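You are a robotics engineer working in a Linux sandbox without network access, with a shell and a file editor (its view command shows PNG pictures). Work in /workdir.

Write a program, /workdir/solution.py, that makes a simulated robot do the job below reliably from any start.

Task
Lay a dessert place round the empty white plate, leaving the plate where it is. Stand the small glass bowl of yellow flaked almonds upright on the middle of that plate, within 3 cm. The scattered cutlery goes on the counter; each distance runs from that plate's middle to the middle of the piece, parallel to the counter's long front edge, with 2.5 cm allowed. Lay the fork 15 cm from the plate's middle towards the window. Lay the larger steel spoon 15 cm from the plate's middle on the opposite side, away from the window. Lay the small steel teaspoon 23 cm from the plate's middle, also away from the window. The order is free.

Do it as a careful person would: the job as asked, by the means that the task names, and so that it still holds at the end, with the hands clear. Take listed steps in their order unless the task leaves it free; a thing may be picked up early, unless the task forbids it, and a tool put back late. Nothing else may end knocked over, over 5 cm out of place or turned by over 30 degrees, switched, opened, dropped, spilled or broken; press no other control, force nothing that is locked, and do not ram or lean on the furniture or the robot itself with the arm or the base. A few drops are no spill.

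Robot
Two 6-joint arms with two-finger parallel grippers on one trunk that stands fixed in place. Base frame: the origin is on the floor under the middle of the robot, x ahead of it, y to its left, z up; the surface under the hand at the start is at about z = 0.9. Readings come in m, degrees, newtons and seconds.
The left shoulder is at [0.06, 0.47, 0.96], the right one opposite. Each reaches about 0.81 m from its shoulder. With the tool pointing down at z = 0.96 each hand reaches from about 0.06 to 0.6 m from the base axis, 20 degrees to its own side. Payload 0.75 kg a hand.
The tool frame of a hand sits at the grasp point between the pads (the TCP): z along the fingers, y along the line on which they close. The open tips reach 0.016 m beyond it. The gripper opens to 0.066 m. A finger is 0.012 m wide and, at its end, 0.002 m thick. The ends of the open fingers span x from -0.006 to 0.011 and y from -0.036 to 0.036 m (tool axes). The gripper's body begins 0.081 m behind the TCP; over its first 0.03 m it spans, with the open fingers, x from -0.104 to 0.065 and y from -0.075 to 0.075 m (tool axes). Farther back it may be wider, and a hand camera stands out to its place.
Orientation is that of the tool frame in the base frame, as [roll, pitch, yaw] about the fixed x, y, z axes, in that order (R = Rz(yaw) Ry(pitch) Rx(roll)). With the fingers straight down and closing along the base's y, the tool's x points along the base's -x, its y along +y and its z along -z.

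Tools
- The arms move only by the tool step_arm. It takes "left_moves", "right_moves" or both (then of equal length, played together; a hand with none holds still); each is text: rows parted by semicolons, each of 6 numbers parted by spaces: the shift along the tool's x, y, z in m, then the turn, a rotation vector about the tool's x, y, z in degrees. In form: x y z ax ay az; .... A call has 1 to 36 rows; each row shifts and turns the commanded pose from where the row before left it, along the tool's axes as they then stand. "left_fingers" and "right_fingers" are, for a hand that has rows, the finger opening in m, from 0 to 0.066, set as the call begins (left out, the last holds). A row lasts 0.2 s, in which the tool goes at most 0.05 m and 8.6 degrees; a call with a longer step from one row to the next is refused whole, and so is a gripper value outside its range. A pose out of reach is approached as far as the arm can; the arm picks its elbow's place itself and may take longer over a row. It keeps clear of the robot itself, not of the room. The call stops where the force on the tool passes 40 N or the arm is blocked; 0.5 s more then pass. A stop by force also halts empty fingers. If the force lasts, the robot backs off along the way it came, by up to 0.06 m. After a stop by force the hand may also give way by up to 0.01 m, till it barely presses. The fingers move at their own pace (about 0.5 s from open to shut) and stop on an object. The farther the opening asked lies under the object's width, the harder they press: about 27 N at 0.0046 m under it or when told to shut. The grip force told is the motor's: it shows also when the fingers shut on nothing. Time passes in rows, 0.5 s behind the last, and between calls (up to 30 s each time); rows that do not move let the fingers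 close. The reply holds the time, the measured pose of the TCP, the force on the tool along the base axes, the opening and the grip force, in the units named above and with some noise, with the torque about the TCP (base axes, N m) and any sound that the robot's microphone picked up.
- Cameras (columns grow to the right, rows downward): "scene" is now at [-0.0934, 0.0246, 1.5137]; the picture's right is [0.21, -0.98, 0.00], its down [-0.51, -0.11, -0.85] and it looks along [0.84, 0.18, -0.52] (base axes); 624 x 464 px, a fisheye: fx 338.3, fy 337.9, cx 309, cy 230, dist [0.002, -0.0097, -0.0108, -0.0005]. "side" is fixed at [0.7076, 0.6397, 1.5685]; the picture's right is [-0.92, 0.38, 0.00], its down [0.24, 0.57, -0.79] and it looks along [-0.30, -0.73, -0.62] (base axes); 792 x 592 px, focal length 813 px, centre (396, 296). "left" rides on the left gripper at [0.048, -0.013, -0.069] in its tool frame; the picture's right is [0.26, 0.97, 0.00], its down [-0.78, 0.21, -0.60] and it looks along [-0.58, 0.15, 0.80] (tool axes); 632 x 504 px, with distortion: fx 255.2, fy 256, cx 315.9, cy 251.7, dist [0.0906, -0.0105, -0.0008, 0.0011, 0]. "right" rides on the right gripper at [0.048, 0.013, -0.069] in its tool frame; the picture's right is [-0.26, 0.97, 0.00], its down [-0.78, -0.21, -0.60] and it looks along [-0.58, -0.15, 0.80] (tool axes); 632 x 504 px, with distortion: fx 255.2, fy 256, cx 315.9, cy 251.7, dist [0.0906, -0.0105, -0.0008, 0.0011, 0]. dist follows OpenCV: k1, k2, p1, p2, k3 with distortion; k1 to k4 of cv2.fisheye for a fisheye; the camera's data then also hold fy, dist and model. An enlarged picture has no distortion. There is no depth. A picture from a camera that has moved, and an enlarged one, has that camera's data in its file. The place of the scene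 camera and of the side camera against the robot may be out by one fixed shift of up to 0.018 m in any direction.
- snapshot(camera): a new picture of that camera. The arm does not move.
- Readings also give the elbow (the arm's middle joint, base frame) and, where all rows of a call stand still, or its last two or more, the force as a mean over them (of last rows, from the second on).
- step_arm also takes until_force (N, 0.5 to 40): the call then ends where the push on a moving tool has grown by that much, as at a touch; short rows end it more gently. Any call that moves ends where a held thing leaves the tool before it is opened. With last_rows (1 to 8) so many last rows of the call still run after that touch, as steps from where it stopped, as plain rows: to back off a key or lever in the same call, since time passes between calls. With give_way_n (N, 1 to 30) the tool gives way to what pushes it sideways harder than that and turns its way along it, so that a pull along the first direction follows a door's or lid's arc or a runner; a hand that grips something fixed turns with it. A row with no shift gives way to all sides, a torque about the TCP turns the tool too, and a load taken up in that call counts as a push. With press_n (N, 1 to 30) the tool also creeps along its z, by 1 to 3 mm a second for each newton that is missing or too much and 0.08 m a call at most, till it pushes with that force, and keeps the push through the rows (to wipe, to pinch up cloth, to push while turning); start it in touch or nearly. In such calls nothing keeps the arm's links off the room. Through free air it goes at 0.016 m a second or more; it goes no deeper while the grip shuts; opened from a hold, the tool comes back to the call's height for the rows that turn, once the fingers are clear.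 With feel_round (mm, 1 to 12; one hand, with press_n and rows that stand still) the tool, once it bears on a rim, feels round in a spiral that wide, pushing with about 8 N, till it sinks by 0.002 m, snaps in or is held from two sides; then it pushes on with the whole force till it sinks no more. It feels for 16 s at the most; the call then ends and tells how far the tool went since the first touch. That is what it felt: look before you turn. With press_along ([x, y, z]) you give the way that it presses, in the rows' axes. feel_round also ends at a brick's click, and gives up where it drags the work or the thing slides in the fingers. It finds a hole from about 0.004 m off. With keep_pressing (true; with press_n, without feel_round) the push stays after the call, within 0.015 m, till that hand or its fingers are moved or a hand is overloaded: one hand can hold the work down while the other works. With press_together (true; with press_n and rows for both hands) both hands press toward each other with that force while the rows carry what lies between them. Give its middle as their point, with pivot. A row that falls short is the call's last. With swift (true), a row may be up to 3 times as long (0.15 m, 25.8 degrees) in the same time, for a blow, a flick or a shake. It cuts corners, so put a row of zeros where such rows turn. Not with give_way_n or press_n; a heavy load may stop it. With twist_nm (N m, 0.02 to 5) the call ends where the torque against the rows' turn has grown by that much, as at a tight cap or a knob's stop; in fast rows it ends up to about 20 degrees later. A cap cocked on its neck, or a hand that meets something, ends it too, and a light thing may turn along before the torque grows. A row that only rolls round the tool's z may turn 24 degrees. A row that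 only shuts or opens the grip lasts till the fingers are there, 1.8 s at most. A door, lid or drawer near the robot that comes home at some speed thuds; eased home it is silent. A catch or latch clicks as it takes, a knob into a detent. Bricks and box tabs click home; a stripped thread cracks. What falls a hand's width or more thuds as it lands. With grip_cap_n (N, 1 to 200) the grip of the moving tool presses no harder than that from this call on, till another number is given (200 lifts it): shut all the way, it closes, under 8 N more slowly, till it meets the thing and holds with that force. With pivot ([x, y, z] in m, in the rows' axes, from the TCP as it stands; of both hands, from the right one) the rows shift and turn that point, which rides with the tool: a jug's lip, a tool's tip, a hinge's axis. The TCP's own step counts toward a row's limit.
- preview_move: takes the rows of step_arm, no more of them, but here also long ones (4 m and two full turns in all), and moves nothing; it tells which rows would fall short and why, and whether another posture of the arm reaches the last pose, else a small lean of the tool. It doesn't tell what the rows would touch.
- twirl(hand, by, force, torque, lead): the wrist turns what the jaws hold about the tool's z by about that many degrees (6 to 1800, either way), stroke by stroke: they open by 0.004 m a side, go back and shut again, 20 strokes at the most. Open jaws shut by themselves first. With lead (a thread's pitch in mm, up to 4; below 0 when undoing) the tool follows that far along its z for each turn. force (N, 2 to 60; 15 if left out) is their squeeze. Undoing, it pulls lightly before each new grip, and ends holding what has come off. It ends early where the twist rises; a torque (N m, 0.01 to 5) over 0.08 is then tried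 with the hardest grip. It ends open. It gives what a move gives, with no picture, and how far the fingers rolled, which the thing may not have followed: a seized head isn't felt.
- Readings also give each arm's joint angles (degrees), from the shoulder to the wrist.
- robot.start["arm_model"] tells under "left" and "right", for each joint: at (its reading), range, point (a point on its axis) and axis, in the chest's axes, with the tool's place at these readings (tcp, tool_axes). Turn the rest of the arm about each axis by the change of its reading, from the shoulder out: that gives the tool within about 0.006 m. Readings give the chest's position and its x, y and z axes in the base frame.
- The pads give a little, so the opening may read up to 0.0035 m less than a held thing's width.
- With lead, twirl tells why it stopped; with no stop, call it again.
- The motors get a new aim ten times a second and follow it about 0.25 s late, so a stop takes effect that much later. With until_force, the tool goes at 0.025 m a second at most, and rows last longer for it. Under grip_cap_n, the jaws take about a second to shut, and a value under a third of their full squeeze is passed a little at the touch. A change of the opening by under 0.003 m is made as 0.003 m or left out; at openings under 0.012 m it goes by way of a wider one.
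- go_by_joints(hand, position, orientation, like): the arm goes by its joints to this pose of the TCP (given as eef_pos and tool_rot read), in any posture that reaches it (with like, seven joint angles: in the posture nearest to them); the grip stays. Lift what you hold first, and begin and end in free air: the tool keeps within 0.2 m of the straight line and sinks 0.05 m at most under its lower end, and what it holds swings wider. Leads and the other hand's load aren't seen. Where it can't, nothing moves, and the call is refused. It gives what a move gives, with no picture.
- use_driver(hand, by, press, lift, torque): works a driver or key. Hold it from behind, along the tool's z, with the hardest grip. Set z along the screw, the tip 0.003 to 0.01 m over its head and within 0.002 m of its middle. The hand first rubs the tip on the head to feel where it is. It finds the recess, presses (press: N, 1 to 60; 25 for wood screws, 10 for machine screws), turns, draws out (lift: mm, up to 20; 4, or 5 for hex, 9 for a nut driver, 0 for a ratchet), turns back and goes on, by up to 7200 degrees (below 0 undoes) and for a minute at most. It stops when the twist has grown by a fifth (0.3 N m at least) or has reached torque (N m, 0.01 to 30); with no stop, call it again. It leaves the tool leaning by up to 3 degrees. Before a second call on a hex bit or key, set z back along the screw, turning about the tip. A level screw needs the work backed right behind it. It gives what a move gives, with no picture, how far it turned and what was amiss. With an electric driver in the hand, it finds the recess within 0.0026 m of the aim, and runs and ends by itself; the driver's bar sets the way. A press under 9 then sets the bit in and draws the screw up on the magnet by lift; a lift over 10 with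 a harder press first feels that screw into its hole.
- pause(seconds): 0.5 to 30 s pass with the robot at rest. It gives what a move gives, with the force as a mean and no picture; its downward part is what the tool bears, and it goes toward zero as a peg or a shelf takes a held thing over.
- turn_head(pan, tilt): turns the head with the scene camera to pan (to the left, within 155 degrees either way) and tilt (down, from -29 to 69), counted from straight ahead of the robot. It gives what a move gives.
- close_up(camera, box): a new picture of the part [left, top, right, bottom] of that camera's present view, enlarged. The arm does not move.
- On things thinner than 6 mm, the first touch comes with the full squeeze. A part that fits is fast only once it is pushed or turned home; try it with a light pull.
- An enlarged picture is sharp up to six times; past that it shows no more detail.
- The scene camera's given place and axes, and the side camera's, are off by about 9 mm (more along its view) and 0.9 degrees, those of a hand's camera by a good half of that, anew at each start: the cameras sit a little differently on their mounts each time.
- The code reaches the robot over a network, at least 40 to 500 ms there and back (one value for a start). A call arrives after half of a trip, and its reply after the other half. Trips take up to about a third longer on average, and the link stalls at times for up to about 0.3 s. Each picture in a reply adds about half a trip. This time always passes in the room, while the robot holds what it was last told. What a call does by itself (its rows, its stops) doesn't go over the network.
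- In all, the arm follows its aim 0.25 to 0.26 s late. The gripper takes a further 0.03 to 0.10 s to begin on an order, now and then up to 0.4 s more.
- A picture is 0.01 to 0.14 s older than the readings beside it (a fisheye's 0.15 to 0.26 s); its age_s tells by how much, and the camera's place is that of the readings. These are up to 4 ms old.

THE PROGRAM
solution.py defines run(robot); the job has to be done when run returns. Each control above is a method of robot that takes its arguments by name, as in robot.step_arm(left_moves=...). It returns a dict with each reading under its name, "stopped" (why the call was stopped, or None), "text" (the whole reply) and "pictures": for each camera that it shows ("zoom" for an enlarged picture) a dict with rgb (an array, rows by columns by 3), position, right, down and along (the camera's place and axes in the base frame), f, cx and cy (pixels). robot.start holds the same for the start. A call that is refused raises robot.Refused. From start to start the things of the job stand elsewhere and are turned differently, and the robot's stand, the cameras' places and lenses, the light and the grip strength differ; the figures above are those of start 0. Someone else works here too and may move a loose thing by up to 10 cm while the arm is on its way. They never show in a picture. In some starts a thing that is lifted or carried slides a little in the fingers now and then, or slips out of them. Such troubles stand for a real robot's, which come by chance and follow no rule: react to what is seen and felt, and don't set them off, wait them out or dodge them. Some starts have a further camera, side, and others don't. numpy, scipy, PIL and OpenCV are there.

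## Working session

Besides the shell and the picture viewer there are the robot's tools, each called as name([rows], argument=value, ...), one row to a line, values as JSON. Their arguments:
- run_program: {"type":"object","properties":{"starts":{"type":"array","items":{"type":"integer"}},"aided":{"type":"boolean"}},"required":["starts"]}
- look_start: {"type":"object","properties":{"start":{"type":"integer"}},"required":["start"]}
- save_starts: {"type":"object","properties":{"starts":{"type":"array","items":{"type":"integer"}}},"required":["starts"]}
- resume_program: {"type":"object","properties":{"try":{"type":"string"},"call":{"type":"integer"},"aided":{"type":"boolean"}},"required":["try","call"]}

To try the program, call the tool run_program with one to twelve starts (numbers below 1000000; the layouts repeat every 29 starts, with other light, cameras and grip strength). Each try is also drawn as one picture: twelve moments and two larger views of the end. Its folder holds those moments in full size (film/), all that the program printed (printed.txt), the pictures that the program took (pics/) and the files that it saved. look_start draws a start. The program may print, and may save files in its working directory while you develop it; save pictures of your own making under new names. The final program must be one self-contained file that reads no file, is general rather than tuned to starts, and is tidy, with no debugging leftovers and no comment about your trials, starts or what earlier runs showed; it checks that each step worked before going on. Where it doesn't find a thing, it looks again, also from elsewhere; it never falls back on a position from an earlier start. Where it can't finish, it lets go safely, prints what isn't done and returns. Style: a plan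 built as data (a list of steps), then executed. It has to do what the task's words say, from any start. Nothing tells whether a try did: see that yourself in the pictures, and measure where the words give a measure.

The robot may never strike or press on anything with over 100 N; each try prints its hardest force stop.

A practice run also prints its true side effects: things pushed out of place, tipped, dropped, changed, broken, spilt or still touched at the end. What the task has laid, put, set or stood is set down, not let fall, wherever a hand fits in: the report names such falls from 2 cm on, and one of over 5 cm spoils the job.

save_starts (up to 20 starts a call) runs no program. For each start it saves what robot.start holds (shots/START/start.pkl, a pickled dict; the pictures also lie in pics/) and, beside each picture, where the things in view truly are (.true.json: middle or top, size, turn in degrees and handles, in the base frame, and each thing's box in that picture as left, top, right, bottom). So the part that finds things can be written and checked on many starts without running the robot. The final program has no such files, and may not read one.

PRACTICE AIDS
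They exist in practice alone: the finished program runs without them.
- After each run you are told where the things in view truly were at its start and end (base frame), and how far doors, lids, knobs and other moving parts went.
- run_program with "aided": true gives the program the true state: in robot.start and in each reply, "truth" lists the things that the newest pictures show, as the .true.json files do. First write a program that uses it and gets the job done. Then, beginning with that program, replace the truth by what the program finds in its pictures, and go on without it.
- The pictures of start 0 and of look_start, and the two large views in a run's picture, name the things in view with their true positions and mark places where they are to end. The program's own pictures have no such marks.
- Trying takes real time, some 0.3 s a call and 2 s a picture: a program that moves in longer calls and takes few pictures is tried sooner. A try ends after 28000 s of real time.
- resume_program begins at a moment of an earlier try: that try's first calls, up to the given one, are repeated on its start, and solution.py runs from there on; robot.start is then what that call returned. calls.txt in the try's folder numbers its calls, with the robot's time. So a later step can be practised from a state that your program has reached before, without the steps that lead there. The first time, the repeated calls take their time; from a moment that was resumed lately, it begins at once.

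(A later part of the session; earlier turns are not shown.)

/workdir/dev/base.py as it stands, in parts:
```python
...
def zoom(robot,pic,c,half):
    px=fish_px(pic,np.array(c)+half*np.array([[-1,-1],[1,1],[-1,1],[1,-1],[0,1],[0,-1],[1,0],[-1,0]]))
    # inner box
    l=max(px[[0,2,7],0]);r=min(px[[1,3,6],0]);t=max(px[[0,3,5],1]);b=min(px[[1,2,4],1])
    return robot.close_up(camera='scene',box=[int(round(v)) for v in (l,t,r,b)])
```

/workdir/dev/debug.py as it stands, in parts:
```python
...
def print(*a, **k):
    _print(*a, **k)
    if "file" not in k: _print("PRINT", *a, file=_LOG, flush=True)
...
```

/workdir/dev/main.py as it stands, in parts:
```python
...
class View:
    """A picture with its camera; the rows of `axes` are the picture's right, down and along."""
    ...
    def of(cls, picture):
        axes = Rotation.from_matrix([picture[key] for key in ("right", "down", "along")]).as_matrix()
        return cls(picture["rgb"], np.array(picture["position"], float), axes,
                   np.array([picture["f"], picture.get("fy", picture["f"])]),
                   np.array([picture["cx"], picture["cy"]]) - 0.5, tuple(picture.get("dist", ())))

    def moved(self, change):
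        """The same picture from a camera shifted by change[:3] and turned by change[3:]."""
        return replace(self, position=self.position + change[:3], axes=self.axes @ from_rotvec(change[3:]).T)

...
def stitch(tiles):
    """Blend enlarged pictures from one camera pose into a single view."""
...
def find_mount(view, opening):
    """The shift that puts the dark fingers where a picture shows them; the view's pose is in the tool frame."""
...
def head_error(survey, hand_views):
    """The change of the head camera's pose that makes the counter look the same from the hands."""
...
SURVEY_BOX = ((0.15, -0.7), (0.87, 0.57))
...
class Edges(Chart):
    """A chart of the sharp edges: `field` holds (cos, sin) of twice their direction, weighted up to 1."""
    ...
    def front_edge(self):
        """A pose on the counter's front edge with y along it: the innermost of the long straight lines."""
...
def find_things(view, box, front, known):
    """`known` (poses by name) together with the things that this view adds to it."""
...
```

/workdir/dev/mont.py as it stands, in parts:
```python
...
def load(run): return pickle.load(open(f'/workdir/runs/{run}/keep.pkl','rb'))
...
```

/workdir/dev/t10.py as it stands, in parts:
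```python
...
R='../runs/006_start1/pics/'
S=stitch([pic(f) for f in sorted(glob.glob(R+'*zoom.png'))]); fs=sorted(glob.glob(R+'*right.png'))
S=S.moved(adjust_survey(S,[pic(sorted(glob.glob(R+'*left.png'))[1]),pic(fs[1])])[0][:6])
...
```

```bash
cd /workdir; sed -n 880,1218p dev/main.py
```

```text
    """Where each thing belongs; the cutlery lies square to the front edge, handles to the front."""
    plate = lying(places["plate"][:2, 3], yaw_of(front))
    return {name: plate @ frame((0, distance, PLATE_WELL if name == "bowl" else 0)) for name, distance in SETTING.items()}


def misplaced(places, front, share):
    """The things that are not seen within this share of their allowance."""
    goals = goals_for(places, front)
    return [name for name in SETTING if name not in places or apart(places[name], goals[name]) > share * ALLOWED[name]]


class Clutter(Chart):
    """Where the survey shows the sharp outlines of things that have no part in the job."""

    def __init__(self, survey, front, places):
        for name, pose in places.items():
            survey = survey.without(np.vstack([circle(radius, z) + (x, y, 0) for x, y, radius, top in posts(name, pose)
                                               for z in (COUNTER_Z, top)]))
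        super().__init__(survey, SURVEY_BOX, 0.001)
        dx, dy = (cv2.Sobel(blur(self.shade, 0.7), -1, *order) for order in ((0, 1), (1, 0)))
        clear_view = cv2.erode(np.uint8(self.seen), np.ones((19, 19))) > 0
        on_counter = clear_view & ((self.points - front[:3, 3]) @ front[:3, 0] > 0.025)
        usual = np.median(blur(dx * dx + dy * dy, 4)[on_counter])
        outlines = on_counter & (np.hypot(blur(dx * dx - dy * dy, 4), blur(2 * dx * dy, 4)) > 2.9 * usual)
        self.distance = self.cell * cv2.distanceTransform(np.uint8(~outlines), cv2.DIST_L2, 3)

    def crowding(self, tools, opening):
        """How closely the hand comes to clutter at each of these poses, from 0 to 1."""
        points = np.vstack(hand_points(opening)) @ tools[:, :3, :3].transpose(0, 2, 1) + tools[:, None, :3, 3]
        cells = np.clip((points[..., :2] - self.low) / self.cell, 0, np.subtract(self.distance.shape, 1)).astype(int)
        near = np.clip(1 - self.distance[cells[..., 0], cells[..., 1]] / 0.04, 0, 1)
        return (near * np.clip((CLUTTER_TOP - points[..., 2]) / 0.03, 0, 1)).max(1)


class Planner:
    """Builds the list of transfers, following in `places` where the things will lie on the way."""

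    def __init__(self, arms, front, places, clutter, failures):
        self.arms, self.clutter, self.failures = arms, clutter, failures
        self.places, self.goals = dict(places), goals_for(places, front)
        askew = [name for name in PIECES
                 if name in places and abs(wrapped(yaw_of(places[name]) - yaw_of(front))) > MOST_ASKEW]
        waiting = [name for name in places if name in misplaced(places, front, 0.6) + askew]
        in_the_way = [other for other in PIECES if other in places and not all(
            room_for(name, self.goals[name], {other: places[other]}, 0.008) for name in waiting if name != other)]
        self.waiting = [name for name in SETTING if name in waiting + in_the_way]

    def distrust(self, name, tools):
        """How often the thing has failed to be moved by a hand turned like each of these poses."""
        return sum(np.sum(tools[:, :3, :3] * (failed.source @ failed.grasp)[:3, :3], axis=(1, 2)) > 2.98
                   for failed in self.failures if failed.thing == name)

    def transfer(self, name, source, goal):
        """The easiest way for one arm to take a thing from source to goal, or None."""
        obstacles, best = posts_without(self.places, name), None
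        for holds, arm in itertools.product(HOLDS[name], self.arms):
            to_beat = best.cost - holds.cost if best else np.inf
            if to_beat <= 0:
                continue
            ends = source @ holds.poses, goal @ holds.poses
            costs = [arm.strain(ends[0]) + holds.taking_costs + 0.3 * self.distrust(name, ends[0]),
                     arm.strain(ends[1]) + holds.laying_costs]
            if costs[0].min() + costs[1].min() >= to_beat:
                continue
            costs = [cost + 8 * self.clutter.crowding(tools, holds.opening) for cost, tools in zip(costs, ends)]
            grasp, release = (next((k for k in np.argsort(cost) if cost[k] < to_beat
                                    and hand_fits(tools[k], holds.opening, obstacles)), None)
                              for cost, tools in zip(costs, ends))
            if grasp is not None and release is not None and costs[0][grasp] + costs[1][release] < to_beat:
                best = Transfer(name, arm, holds.opening, source, holds.poses[grasp], goal, holds.poses[release],
                                holds.cost + costs[0][grasp] + costs[1][release])
        return best

    def off_the_goals(self, name, pose):
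        return room_for(name, pose, {**self.goals, "plate": self.places["plate"]}, 0.015)

    def first_legs(self, name):
        """Transfers to the free places, within reach of both arms, where a thing can wait on its way."""
        for spot, yaw in itertools.product(RELAY_SPOTS, np.radians([0] if name == "bowl" else [0, 60, -60])):
            pose = lying(spot, yaw)
            if room_for(name, pose, self.places, 0.025) and self.off_the_goals(name, pose):
                if leg := self.transfer(name, self.places[name], pose):
                    yield leg

    def route(self, name):
        """The transfers that bring a thing to its goal: one, or two by way of a free place."""
        if not room_for(name, self.goals[name], self.places, 0.008):
            return None
        direct = self.transfer(name, self.places[name], self.goals[name])
        if direct and direct.cost < EASY:
            return [direct]
        routes = [[direct], *([leg, self.transfer(name, leg.goal, self.goals[name])] for leg in self.first_legs(name))]
        return min(filter(all, routes), default=None,
                   key=lambda route: sum(1 + leg.cost + 3 * apart(leg.source, leg.goal) for leg in route))

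    def next_route(self):
        """The first route that is easy, or else the easiest."""
        routes = {}
        for route in filter(None, map(self.route, self.waiting)):
            routes[max(leg.cost for leg in route)] = route
            if min(routes) < EASY:
                break
        return routes[min(routes)] if routes else None

    def plan(self):
        """The transfers that finish the job, as far as it can be done, in an order that finds each goal free."""
        plan = []
        while route := self.next_route():
            plan += route
            self.waiting.remove(route[-1].thing)
            self.places[route[-1].thing] = route[-1].goal
        if plan:
            return plan
        asides = (leg for name in self.waiting if not self.off_the_goals(name, self.places[name])
                  for leg in self.first_legs(name))
        return sorted(asides, key=lambda leg: leg.cost)[:1]


# ---------------------------------------------------------------- doing it

HEAD_POSES = [{"pan": -5, "tilt": 44}, {"pan": 5, "tilt": 48}, {"pan": -15, "tilt": 40}]
# Squares of the head's view that cover the counter, as (right, down) slopes of their middles.
TILES = [(u, 0.19) for u in spread(0.72, 0.36)] + [(u, -0.16) for u in (-0.54, -0.18, 0.18, 0.54)]
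TILE_HALF = 0.19
# Places from which the hands search the counter for what the head does not find.
LOOKOUTS = {"left": [(0.24, 0.3), (0.44, 0.3), (0.44, 0.06), (0.24, 0.06)],
            "right": [(0.24, -0.44), (0.48, -0.44), (0.48, -0.19), (0.24, -0.19)]}
LOOKOUT_Z = COUNTER_Z + 0.17
CARRY_HEIGHT, CARRY_CLEARANCE = 0.026, 0.015
ON_EDGE = 0.003       # a handle that leaves the fingers less open than this is held by its faces


def lifts_along(way, name, hold, obstacles):
    """How much each waypoint has to be raised for the hand and the thing in it to pass over the obstacles."""
    own = posts(name, np.eye(4))
    points = np.vstack([placed(np.linalg.inv(hold), own[:, :3] * [1, 1, 0]), *hand_points(0.01)])
    widths = np.pad(own[:, 2:3], ((0, len(points) - len(own)), (0, 0)))
    lifts = []
    for pose in way:
        at = placed(pose, points)
        near = gaps(at, obstacles) < widths + 0.02
        lifts.append(np.max(near * (obstacles[:, 3] + CARRY_CLEARANCE - at[:, 2:]), initial=0))
    return ndimage.uniform_filter1d(ndimage.maximum_filter1d(lifts, 7), 3)


class Waiter:
    """Keeps what is known of the counter and carries the plan out."""

    def __init__(self, robot):
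        self.robot = robot
        self.arms = [Arm(robot, side) for side in PARKED]
        self.survey = self.head_error = self.front = None
        self.places, self.failures = {}, []

    def tile(self, middle):
        """An enlarged, undistorted square of the head camera's view."""
        fisheye = self.robot.start["pictures"]["scene"]
        outline = middle + TILE_HALF * np.array([(u, v) for u in (-1, 0, 1) for v in (-1, 0, 1)])
        lens = np.array([[fisheye["f"], 0, fisheye["cx"]], [0, fisheye["fy"], fisheye["cy"]], [0, 0, 1]])
        grid = cv2.fisheye.distortPoints(outline[None], lens, np.array(fisheye["dist"], float)).reshape(3, 3, 2)
        box = grid[0, :, 0].max(), grid[:, 0, 1].max(), grid[2, :, 0].min(), grid[:, 2, 1].min()
        return View.of(self.robot.close_up(camera="scene", box=[round(side) for side in box])["pictures"]["zoom"])

    def photograph(self):
        for arm in self.arms:
            arm.park()
        return stitch([self.tile(middle) for middle in TILES])

    def find_counter(self):
        """Take the first survey, set the head camera's pose right and find the counter's front edge."""
        for head in HEAD_POSES:
            self.robot.turn_head(**head)
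            survey = self.photograph()
            self.head_error = head_error(survey, [arm.snapshot() for arm in self.arms])
            self.survey = survey.moved(self.head_error)
            self.front = Edges(self.survey, SURVEY_BOX).front_edge()
            if self.front is not None:
                return self.find_places()
        raise Setback("the counter's front edge is not to be seen")

    def survey_again(self):
        self.survey = self.photograph().moved(self.head_error)
        self.find_places()

    def find_places(self):
        """Find the things in the survey; the hands look from close by for any that it does not show."""
        self.places = find_things(self.survey, SURVEY_BOX, self.front, {})
        for arm in self.arms:
            for spot in LOOKOUTS[arm.side]:
                if len(self.places) < len(THINGS):
                    arm.go(lying(spot, z=LOOKOUT_Z) @ FINGERS_DOWN)
                    box = box_round(np.add(spot, (0.08, 0)), 0.28)
                    self.places = find_things(arm.look(self.survey), box, self.front, self.places)
            arm.park()

    def plate_shift(self):
        """How far the plate has moved since the survey, if the head sees enough of its rim."""
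        middle = self.places["plate"][:3, 3]
        view = self.tile((self.survey.pixels(middle) - self.survey.centre) / self.survey.focal).moved(self.head_error)
        rings = Edges(view, box_round(middle, 0.24), COUNTER_Z + PLATE_RIM).rings(PLATE_RADIUS, 0.3)
        return (rings[0][1] - middle) * [1, 1, 0] if rings else np.zeros(3)

    def close_in(self, step):
        """Bring the open fingers towards the thing along their own axis, watching it. Gives its pose."""
        arm, name, source = step.arm, step.thing, step.source
        back = -(source @ step.grasp)[:3, 2]
        hover = shifted(source @ step.grasp, 0.16 * back)
        arm.go(shifted(hover, max(SAFE_Z - hover[2, 3], 0) * UP), fingers=OPEN)
        arm.look(self.survey, self.places.get("bowl"))
        last = 0.04 * back if name == "bowl" else 0.035 * UP
        for offset, opening in ((0.1 * back, OPEN), (0.065 * back, OPEN), (last, step.opening)):
            arm.go(shifted(source @ step.grasp, offset), 0.012, opening)
            source = find_near(arm.look(self.survey, self.places.get("bowl")), name, source)
            if source is None:
                raise Setback(f"the {name} is not where it was")
        return source

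    def take(self, step):
        """Grip the thing. Gives the tool's pose at the grip, and its error from the planned hold."""
        arm, name = step.arm, step.thing
        tool = self.close_in(step) @ step.grasp
        if name == "bowl":
            arm.go(shifted(tool, -0.014 * tool[:3, 2]), 0.008)
            arm.settle(tool, 0.004)
            if np.linalg.norm(arm.pose()[:3, 3] - tool[:3, 3]) > 0.011:
                raise Setback(f"the {arm.side} hand does not get down to the bowl's wall")
        else:
            arm.settle(shifted(tool, 0.014 * UP), 0.006)
            touch = arm.sink_to_touch(tool[:3, 3] - 0.018 * UP)
            if touch is None or touch > tool[2, 3] + 0.018:
                raise Setback(f"the {arm.side} hand does not feel the counter beside the {name}")
        arm.grip(0.0)
        if not arm.holds_something():
            raise Setback(f"the fingers missed the {name}")
        if name in PIECES and arm.opening() < ON_EDGE:
            raise Setback(f"the {name} has rolled on to its edge in the fingers")
        # The pinch draws the thing sideways to the fingers, so only the rest of the error remains.
        error = tool[:3, :3].T @ (arm.pose()[:3, 3] - tool[:3, 3]) * [1, 0, 1]
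        return arm.pose(), frame(error)

    def carry(self, step, hold, tool):
        """Carry the thing low to above `tool`, round tall things, in short calls that keep the height."""
        arm, obstacles = step.arm, posts_without(self.places, step.thing)
        start, end = arm.pose(), shifted(tool, CARRY_HEIGHT * UP)
        ways = [arm.way(start, end, 0.012)]
        for detour in (0.12, 0.2):
            corner = shifted(end, -detour * self.front[:3, 0])
            ways.append(arm.way(start, corner, 0.012) + arm.way(corner, end, 0.012))
        way, lifts = min(((way, lifts_along(way, step.thing, hold, obstacles)) for way in ways),
                         key=lambda route: route[1].max() + 0.0005 * len(route[0]))
        way = [shifted(pose, lift * UP) for pose, lift in zip(way, lifts)]
        arm.rise(lifts[0])
        for first in range(0, len(way), 2):
            arm.follow(way[first:first + 2])
            if not arm.holds_something():
                raise Setback(f"the {step.thing} slipped from the fingers")

    def put(self, step, hold, tool):
        """Lower the thing until it rests."""
        arm = step.arm
        arm.look(self.survey, arm.pose() @ np.linalg.inv(hold) if step.thing == "bowl" else self.places.get("bowl"))
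        arm.settle(shifted(tool, max(arm.pose()[2, 3] - tool[2, 3], 0.02) * UP), 0.006)
        arm.sink_to_touch(tool[:3, 3] - 0.005 * UP)

    def let_go(self, step):
        step.arm.grip(step.opening)
        step.arm.rise(0.045)

    def put_back(self, step, hold, taken_at):
        """Return a thing that is still in the fingers to where it was taken, or at least lower it."""
        if step.arm.holds_something():
            with suppress(Setback):
                self.carry(step, hold, taken_at)
        if step.arm.holds_something():
            step.arm.sink_to_touch(np.append(step.arm.pose()[:2, 3], taken_at[2, 3] - 0.015))

    def transfer(self, step):
        arm = step.arm
        try:
            taken_at, error = self.take(step)
            hold = step.release @ error
            try:
                arm.rise(CARRY_HEIGHT + (0.006 if step.thing == "bowl" else 0))
                self.carry(step, hold, step.goal @ hold)
                goal = shifted(step.goal, self.plate_shift()) if on_plate(step.goal) else step.goal
                if apart(goal, step.goal) > 0.02:
                    raise Setback("the plate has moved")
                self.put(step, hold, goal @ hold)
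            except Setback:
                self.put_back(step, hold, taken_at)
                raise
        finally:
            self.let_go(step)

    def execute(self, plan):
        """Carry the steps out, each checked by a new survey."""
        for step in plan:
            print(f"{step.thing}: {step.arm.side} hand, to x {step.goal[0, 3]:.3f}, y {step.goal[1, 3]:.3f}")
            expected = {**self.places, step.thing: step.goal}
            try:
                self.transfer(step)
            except Setback:
                self.failures.append(step)
                raise
            self.survey_again()
            if any(name not in self.places or apart(self.places[name], pose) > 0.012 for name, pose in expected.items()):
                return

    def build_plan(self):
        if "plate" not in self.places:
            return []
        clutter = Clutter(self.survey, self.front, self.places)
        return Planner(self.arms, self.front, self.places, clutter, self.failures).plan()

    def lay_place(self):
        """Plan and work, and plan anew whenever the counter is not as the plan expects."""
        look = self.find_counter
        for _ in range(MOST_PLANS):
            try:
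                if look:
                    look()
                look = None
                plan = self.build_plan()
                if not plan:
                    return
                self.execute(plan)
            except Setback as setback:
                print(f"setback: {setback}")
                look = self.find_counter if self.front is None else self.survey_again
        if look:
            with suppress(Setback):
                look()


def run(robot):
    waiter = Waiter(robot)
    waiter.lay_place()
    undone = misplaced(waiter.places, waiter.front, 1.0) if "plate" in waiter.places else list(SETTING)
    print(f"not done, as not seen in place: {', '.join(undone)}" if undone else "done: the place is laid")
```

```bash
cd /workdir; ls -la runs/016_start32 runs/016_start32/pics; cat runs/016_start32/calls.txt; cat runs/016_start32/log.txt; cat runs/016_start32/printed.txt; ls runs/016_start40; cat runs/016_start40/log.txt; free -m; nproc; cat dev/surv.py
```

```text
runs/016_start32:
total 1120
drwxr-xr-x  4 agent agent    4096 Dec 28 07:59 .
drwxr-xr-x 70 agent agent    4096 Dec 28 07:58 ..
-rw-r--r--  1 agent agent     244 Jan  1  1970 calls.txt
drwxr-xr-x  2 agent agent    4096 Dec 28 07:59 film
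-rw-r--r--  1 agent agent 1054195 Jan  1  1970 film.png
-rw-r--r--  1 agent agent     432 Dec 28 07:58 log.txt
drwxr-xr-x  2 agent agent    4096 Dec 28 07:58 pics
-rw-r--r--  1 agent agent       0 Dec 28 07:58 printed.txt
-rw-r--r--  1 agent agent   64083 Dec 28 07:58 solution.py

runs/016_start32/pics:
total 8132
drwxr-xr-x 2 agent agent   4096 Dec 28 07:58 .
drwxr-xr-x 4 agent agent   4096 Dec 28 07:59 ..
-rw-r--r-- 1 agent agent    276 Jan  1  1970 000_left.json
-rw-r--r-- 1 agent agent 530672 Jan  1  1970 000_left.png
-rw-r--r-- 1 agent agent    279 Jan  1  1970 000_right.json
-rw-r--r-- 1 agent agent 461416 Jan  1  1970 000_right.png
-rw-r--r-- 1 agent agent    274 Jan  1  1970 000_scene.json
-rw-r--r-- 1 agent agent 450613 Jan  1  1970 000_scene.png
-rw-r--r-- 1 agent agent    197 Jan  1  1970 000_side.json
-rw-r--r-- 1 agent agent 931506 Jan  1  1970 000_side.png
-rw-r--r-- 1 agent agent    202 Jan  1  1970 005_zoom.json
-rw-r--r-- 1 agent agent 500936 Jan  1  1970 005_zoom.png
-rw-r--r-- 1 agent agent    200 Jan  1  1970 006_zoom.json
-rw-r--r-- 1 agent agent 505231 Jan  1  1970 006_zoom.png
-rw-r--r-- 1 agent agent    200 Jan  1  1970 007_zoom.json
-rw-r--r-- 1 agent agent 508501 Jan  1  1970 007_zoom.png
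-rw-r--r-- 1 agent agent    201 Jan  1  1970 008_zoom.json
-rw-r--r-- 1 agent agent 502774 Jan  1  1970 008_zoom.png
-rw-r--r-- 1 agent agent    202 Jan  1  1970 009_zoom.json
-rw-r--r-- 1 agent agent 510715 Jan  1  1970 009_zoom.png
-rw-r--r-- 1 agent agent    203 Jan  1  1970 010_zoom.json
-rw-r--r-- 1 agent agent 568911 Jan  1  1970 010_zoom.png
-rw-r--r-- 1 agent agent    202 Jan  1  1970 011_zoom.json
-rw-r--r-- 1 agent agent 545856 Jan  1  1970 011_zoom.png
-rw-r--r-- 1 agent agent    201 Jan  1  1970 012_zoom.json
-rw-r--r-- 1 agent agent 616646 Jan  1  1970 012_zoom.png
-rw-r--r-- 1 agent agent    203 Jan  1  1970 013_zoom.json
-rw-r--r-- 1 agent agent 565756 Jan  1  1970 013_zoom.png
-rw-r--r-- 1 agent agent    278 Jan  1  1970 014_left.json
-rw-r--r-- 1 agent agent 543001 Jan  1  1970 014_left.png
-rw-r--r-- 1 agent agent    279 Jan  1  1970 015_right.json
-rw-r--r-- 1 agent agent 483021 Jan  1  1970 015_right.png
1 1.2 s turn_head
2 3.6 s step_arm
3 6.0 s step_arm
4 6.1 s close_up
5 6.2 s close_up
6 6.3 s close_up
7 6.4 s close_up
8 6.5 s close_up
9 6.5 s close_up
10 6.7 s close_up
11 6.7 s close_up
12 6.9 s close_up
13 7.5 s snapshot
14 7.8 s snapshot
t4 l n9 follow<go<park<photograph aim [ 280.  440. 1160.] lag [ 2.9  0.2 -4.3] rotlag [-0.6  1.3  0.1] true [ 282.9  440.2 1155.7] rot [ -0.9   1.  -34.9] w65.9 g0 F[ 1.2 -1.2 -8.8] 
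t6 r n9 follow<go<park<photograph aim [ 280. -470. 1160.] lag [ 2.4 -0.7 -2.6] rotlag [-0.4  0.2  0. ] true [ 282.4 -470.7 1157.4] rot [-0.4  0.3 25. ] w65.9 g0 F[ 8.5 -1.3  4. ] 
   MOUNT left 0.98 [0.4 4.9 2.5]
   MOUNT right 0.9 [ 6.1 -2.5 -4.8]
calls.txt
film
film.png
log.txt
pics
printed.txt
solution.py
t5 l n14 follow<go<park<photograph aim [ 280.  440. 1160.] lag [ 3.3  1.2 -4.3] rotlag [-0.9  0.6 -0. ] true [ 283.3  441.2 1155.7] rot [ -1.1   0.3 -35. ] w65.9 g0 F[ 8.7 -1.4  2.2] 
t8 r n11 follow<go<park<photograph aim [ 280. -470. 1160.] lag [ 1.4 -0.5 -6.2] rotlag [ 0.5  1.2 -0.4] true [ 281.4 -470.5 1153.8] rot [ 0.8  1.1 24.6] w65.9 g0 F[ 3.3  1.2 -6.5] 
   MOUNT left 0.98 [8.6 4.8 0.9]
   MOUNT right 0.96 [-8.8 -1.4 11.5]
               total        used        free      shared  buff/cache   available
Mem:            3984         342        3063          13         807        3642
Swap:              0           0           0
2
import sys,pickle,glob; sys.path.insert(0,'/workdir/dev')
from main import *
def surveys(pat,first=True):
    for d in sorted(glob.glob(f'/workdir/runs/{pat}/keep.pkl')):
        for k in pickle.load(open(d,'rb')):
            if k[0]=='survey':
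                v=dict(k[1]); v['rgb']=cv2.imdecode(v['rgb'],1); yield d.split('/')[-2],View(**v),k[2],k[3]
                if first: break
```

```bash
cd /workdir/dev; dmesg 2>/dev/null | tail -5; cat /sys/fs/cgroup/memory.events 2>/dev/null; cat /sys/fs/cgroup/memory.max /sys/fs/cgroup/memory.peak 2>/dev/null; cat ../runs/016_start32/pics/005_zoom.json; cat ../runs/016_start32/pics/014_left.json; cat > t40.py <<'E'
import sys,json,glob,resource,time; sys.path.insert(0,'/workdir/dev')
from main import *
def pic(p):
    d=json.load(open(p[:-4]+'.json')); d['rgb']=cv2.imread(p)[...,::-1].copy(); return d
def rss(t): print(t, resource.getrusage(resource.RUSAGE_SELF).ru_maxrss//1024,'MB', round(time.process_time(),1))
d=f'/workdir/runs/{sys.argv[1]}/pics/'
rss('import')
tiles=[View.of(pic(p)) for p in sorted(glob.glob(d+'*zoom.png'))[:9]]
s=stitch(tiles); rss('stitch'); print(s.rgb.shape)
hands=[View.of(pic(p)) for p in (d+'014_left.png',d+'015_right.png')]
own=replace(hands[0],position=np.array([.048,-.013,-.069]),axes=Rotation.from_matrix([[0.26, 0.97, 0.00],[-0.78, 0.21, -0.60],[-0.58, 0.15, 0.80]]).as_matrix())
print(find_mount(own,0.066).score); rss('mount')
he=head_error(s,hands); rss('head')
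s=s.moved(he)
e=Edges(s,SURVEY_BOX); rss('edges')
f=e.front_edge(); rss('front'); del e
p=find_things(s,SURVEY_BOX,f,{}); rss('things'); print({k:v[:2,3].round(3) for k,v in p.items()})
E
python3 t40.py 016_start32; python3 t40.py 016_start40
```

```text
{"position": [-0.1032, -0.0091, 1.4891], "right": [-0.0877, -0.9961, 0.0], "down": [-0.6921, 0.0609, -0.7192], "along": [0.7164, -0.0631, -0.6948], "f": 1639.3, "cx": 1493.5, "cy": -0.2, "age_s": 0.255}{"position": [0.2372, 0.4584, 1.2273], "right": [0.3438, 0.9389, -0.015], "down": [0.7645, -0.2706, 0.5849], "along": [0.5452, -0.2127, -0.8109], "f": 255.2, "cx": 315.9, "cy": 251.7, "fy": 256.0, "dist": [0.0906, -0.0105, -0.0008, 0.0011, 0], "model": "radial", "age_s": 0.025}import 91 MB 0.7
stitch 273 MB 1.5
(1198, 2991, 3)
0.9814323392503222
mount 325 MB 1.8
head 325 MB 3.2
edges 503 MB 4.1
front 503 MB 4.4
things 529 MB 18.3
{'plate': array([0.548, 0.263]), 'bowl': array([ 0.684, -0.108]), 'fork': array([0.353, 0.291]), 'spoon': array([0.316, 0.041]), 'teaspoon': array([ 0.493, -0.233])}
import 92 MB 0.6
stitch 274 MB 1.3
(1198, 2991, 3)Traceback (most recent call last):
  File "/workdir/dev/t40.py", line 10, in <module>
    hands=[View.of(pic(p)) for p in (d+'014_left.png',d+'015_right.png')]
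                   ~~~^^^
  File "/workdir/dev/t40.py", line 4, in pic
    d=json.load(open(p[:-4]+'.json')); d['rgb']=cv2.imread(p)[...,::-1].copy(); return d
                ~~~~^^^^^^^^^^^^^^^^
FileNotFoundError: [Errno 2] No such file or directory: '/workdir/runs/016_start40/pics/015_right.json'
```

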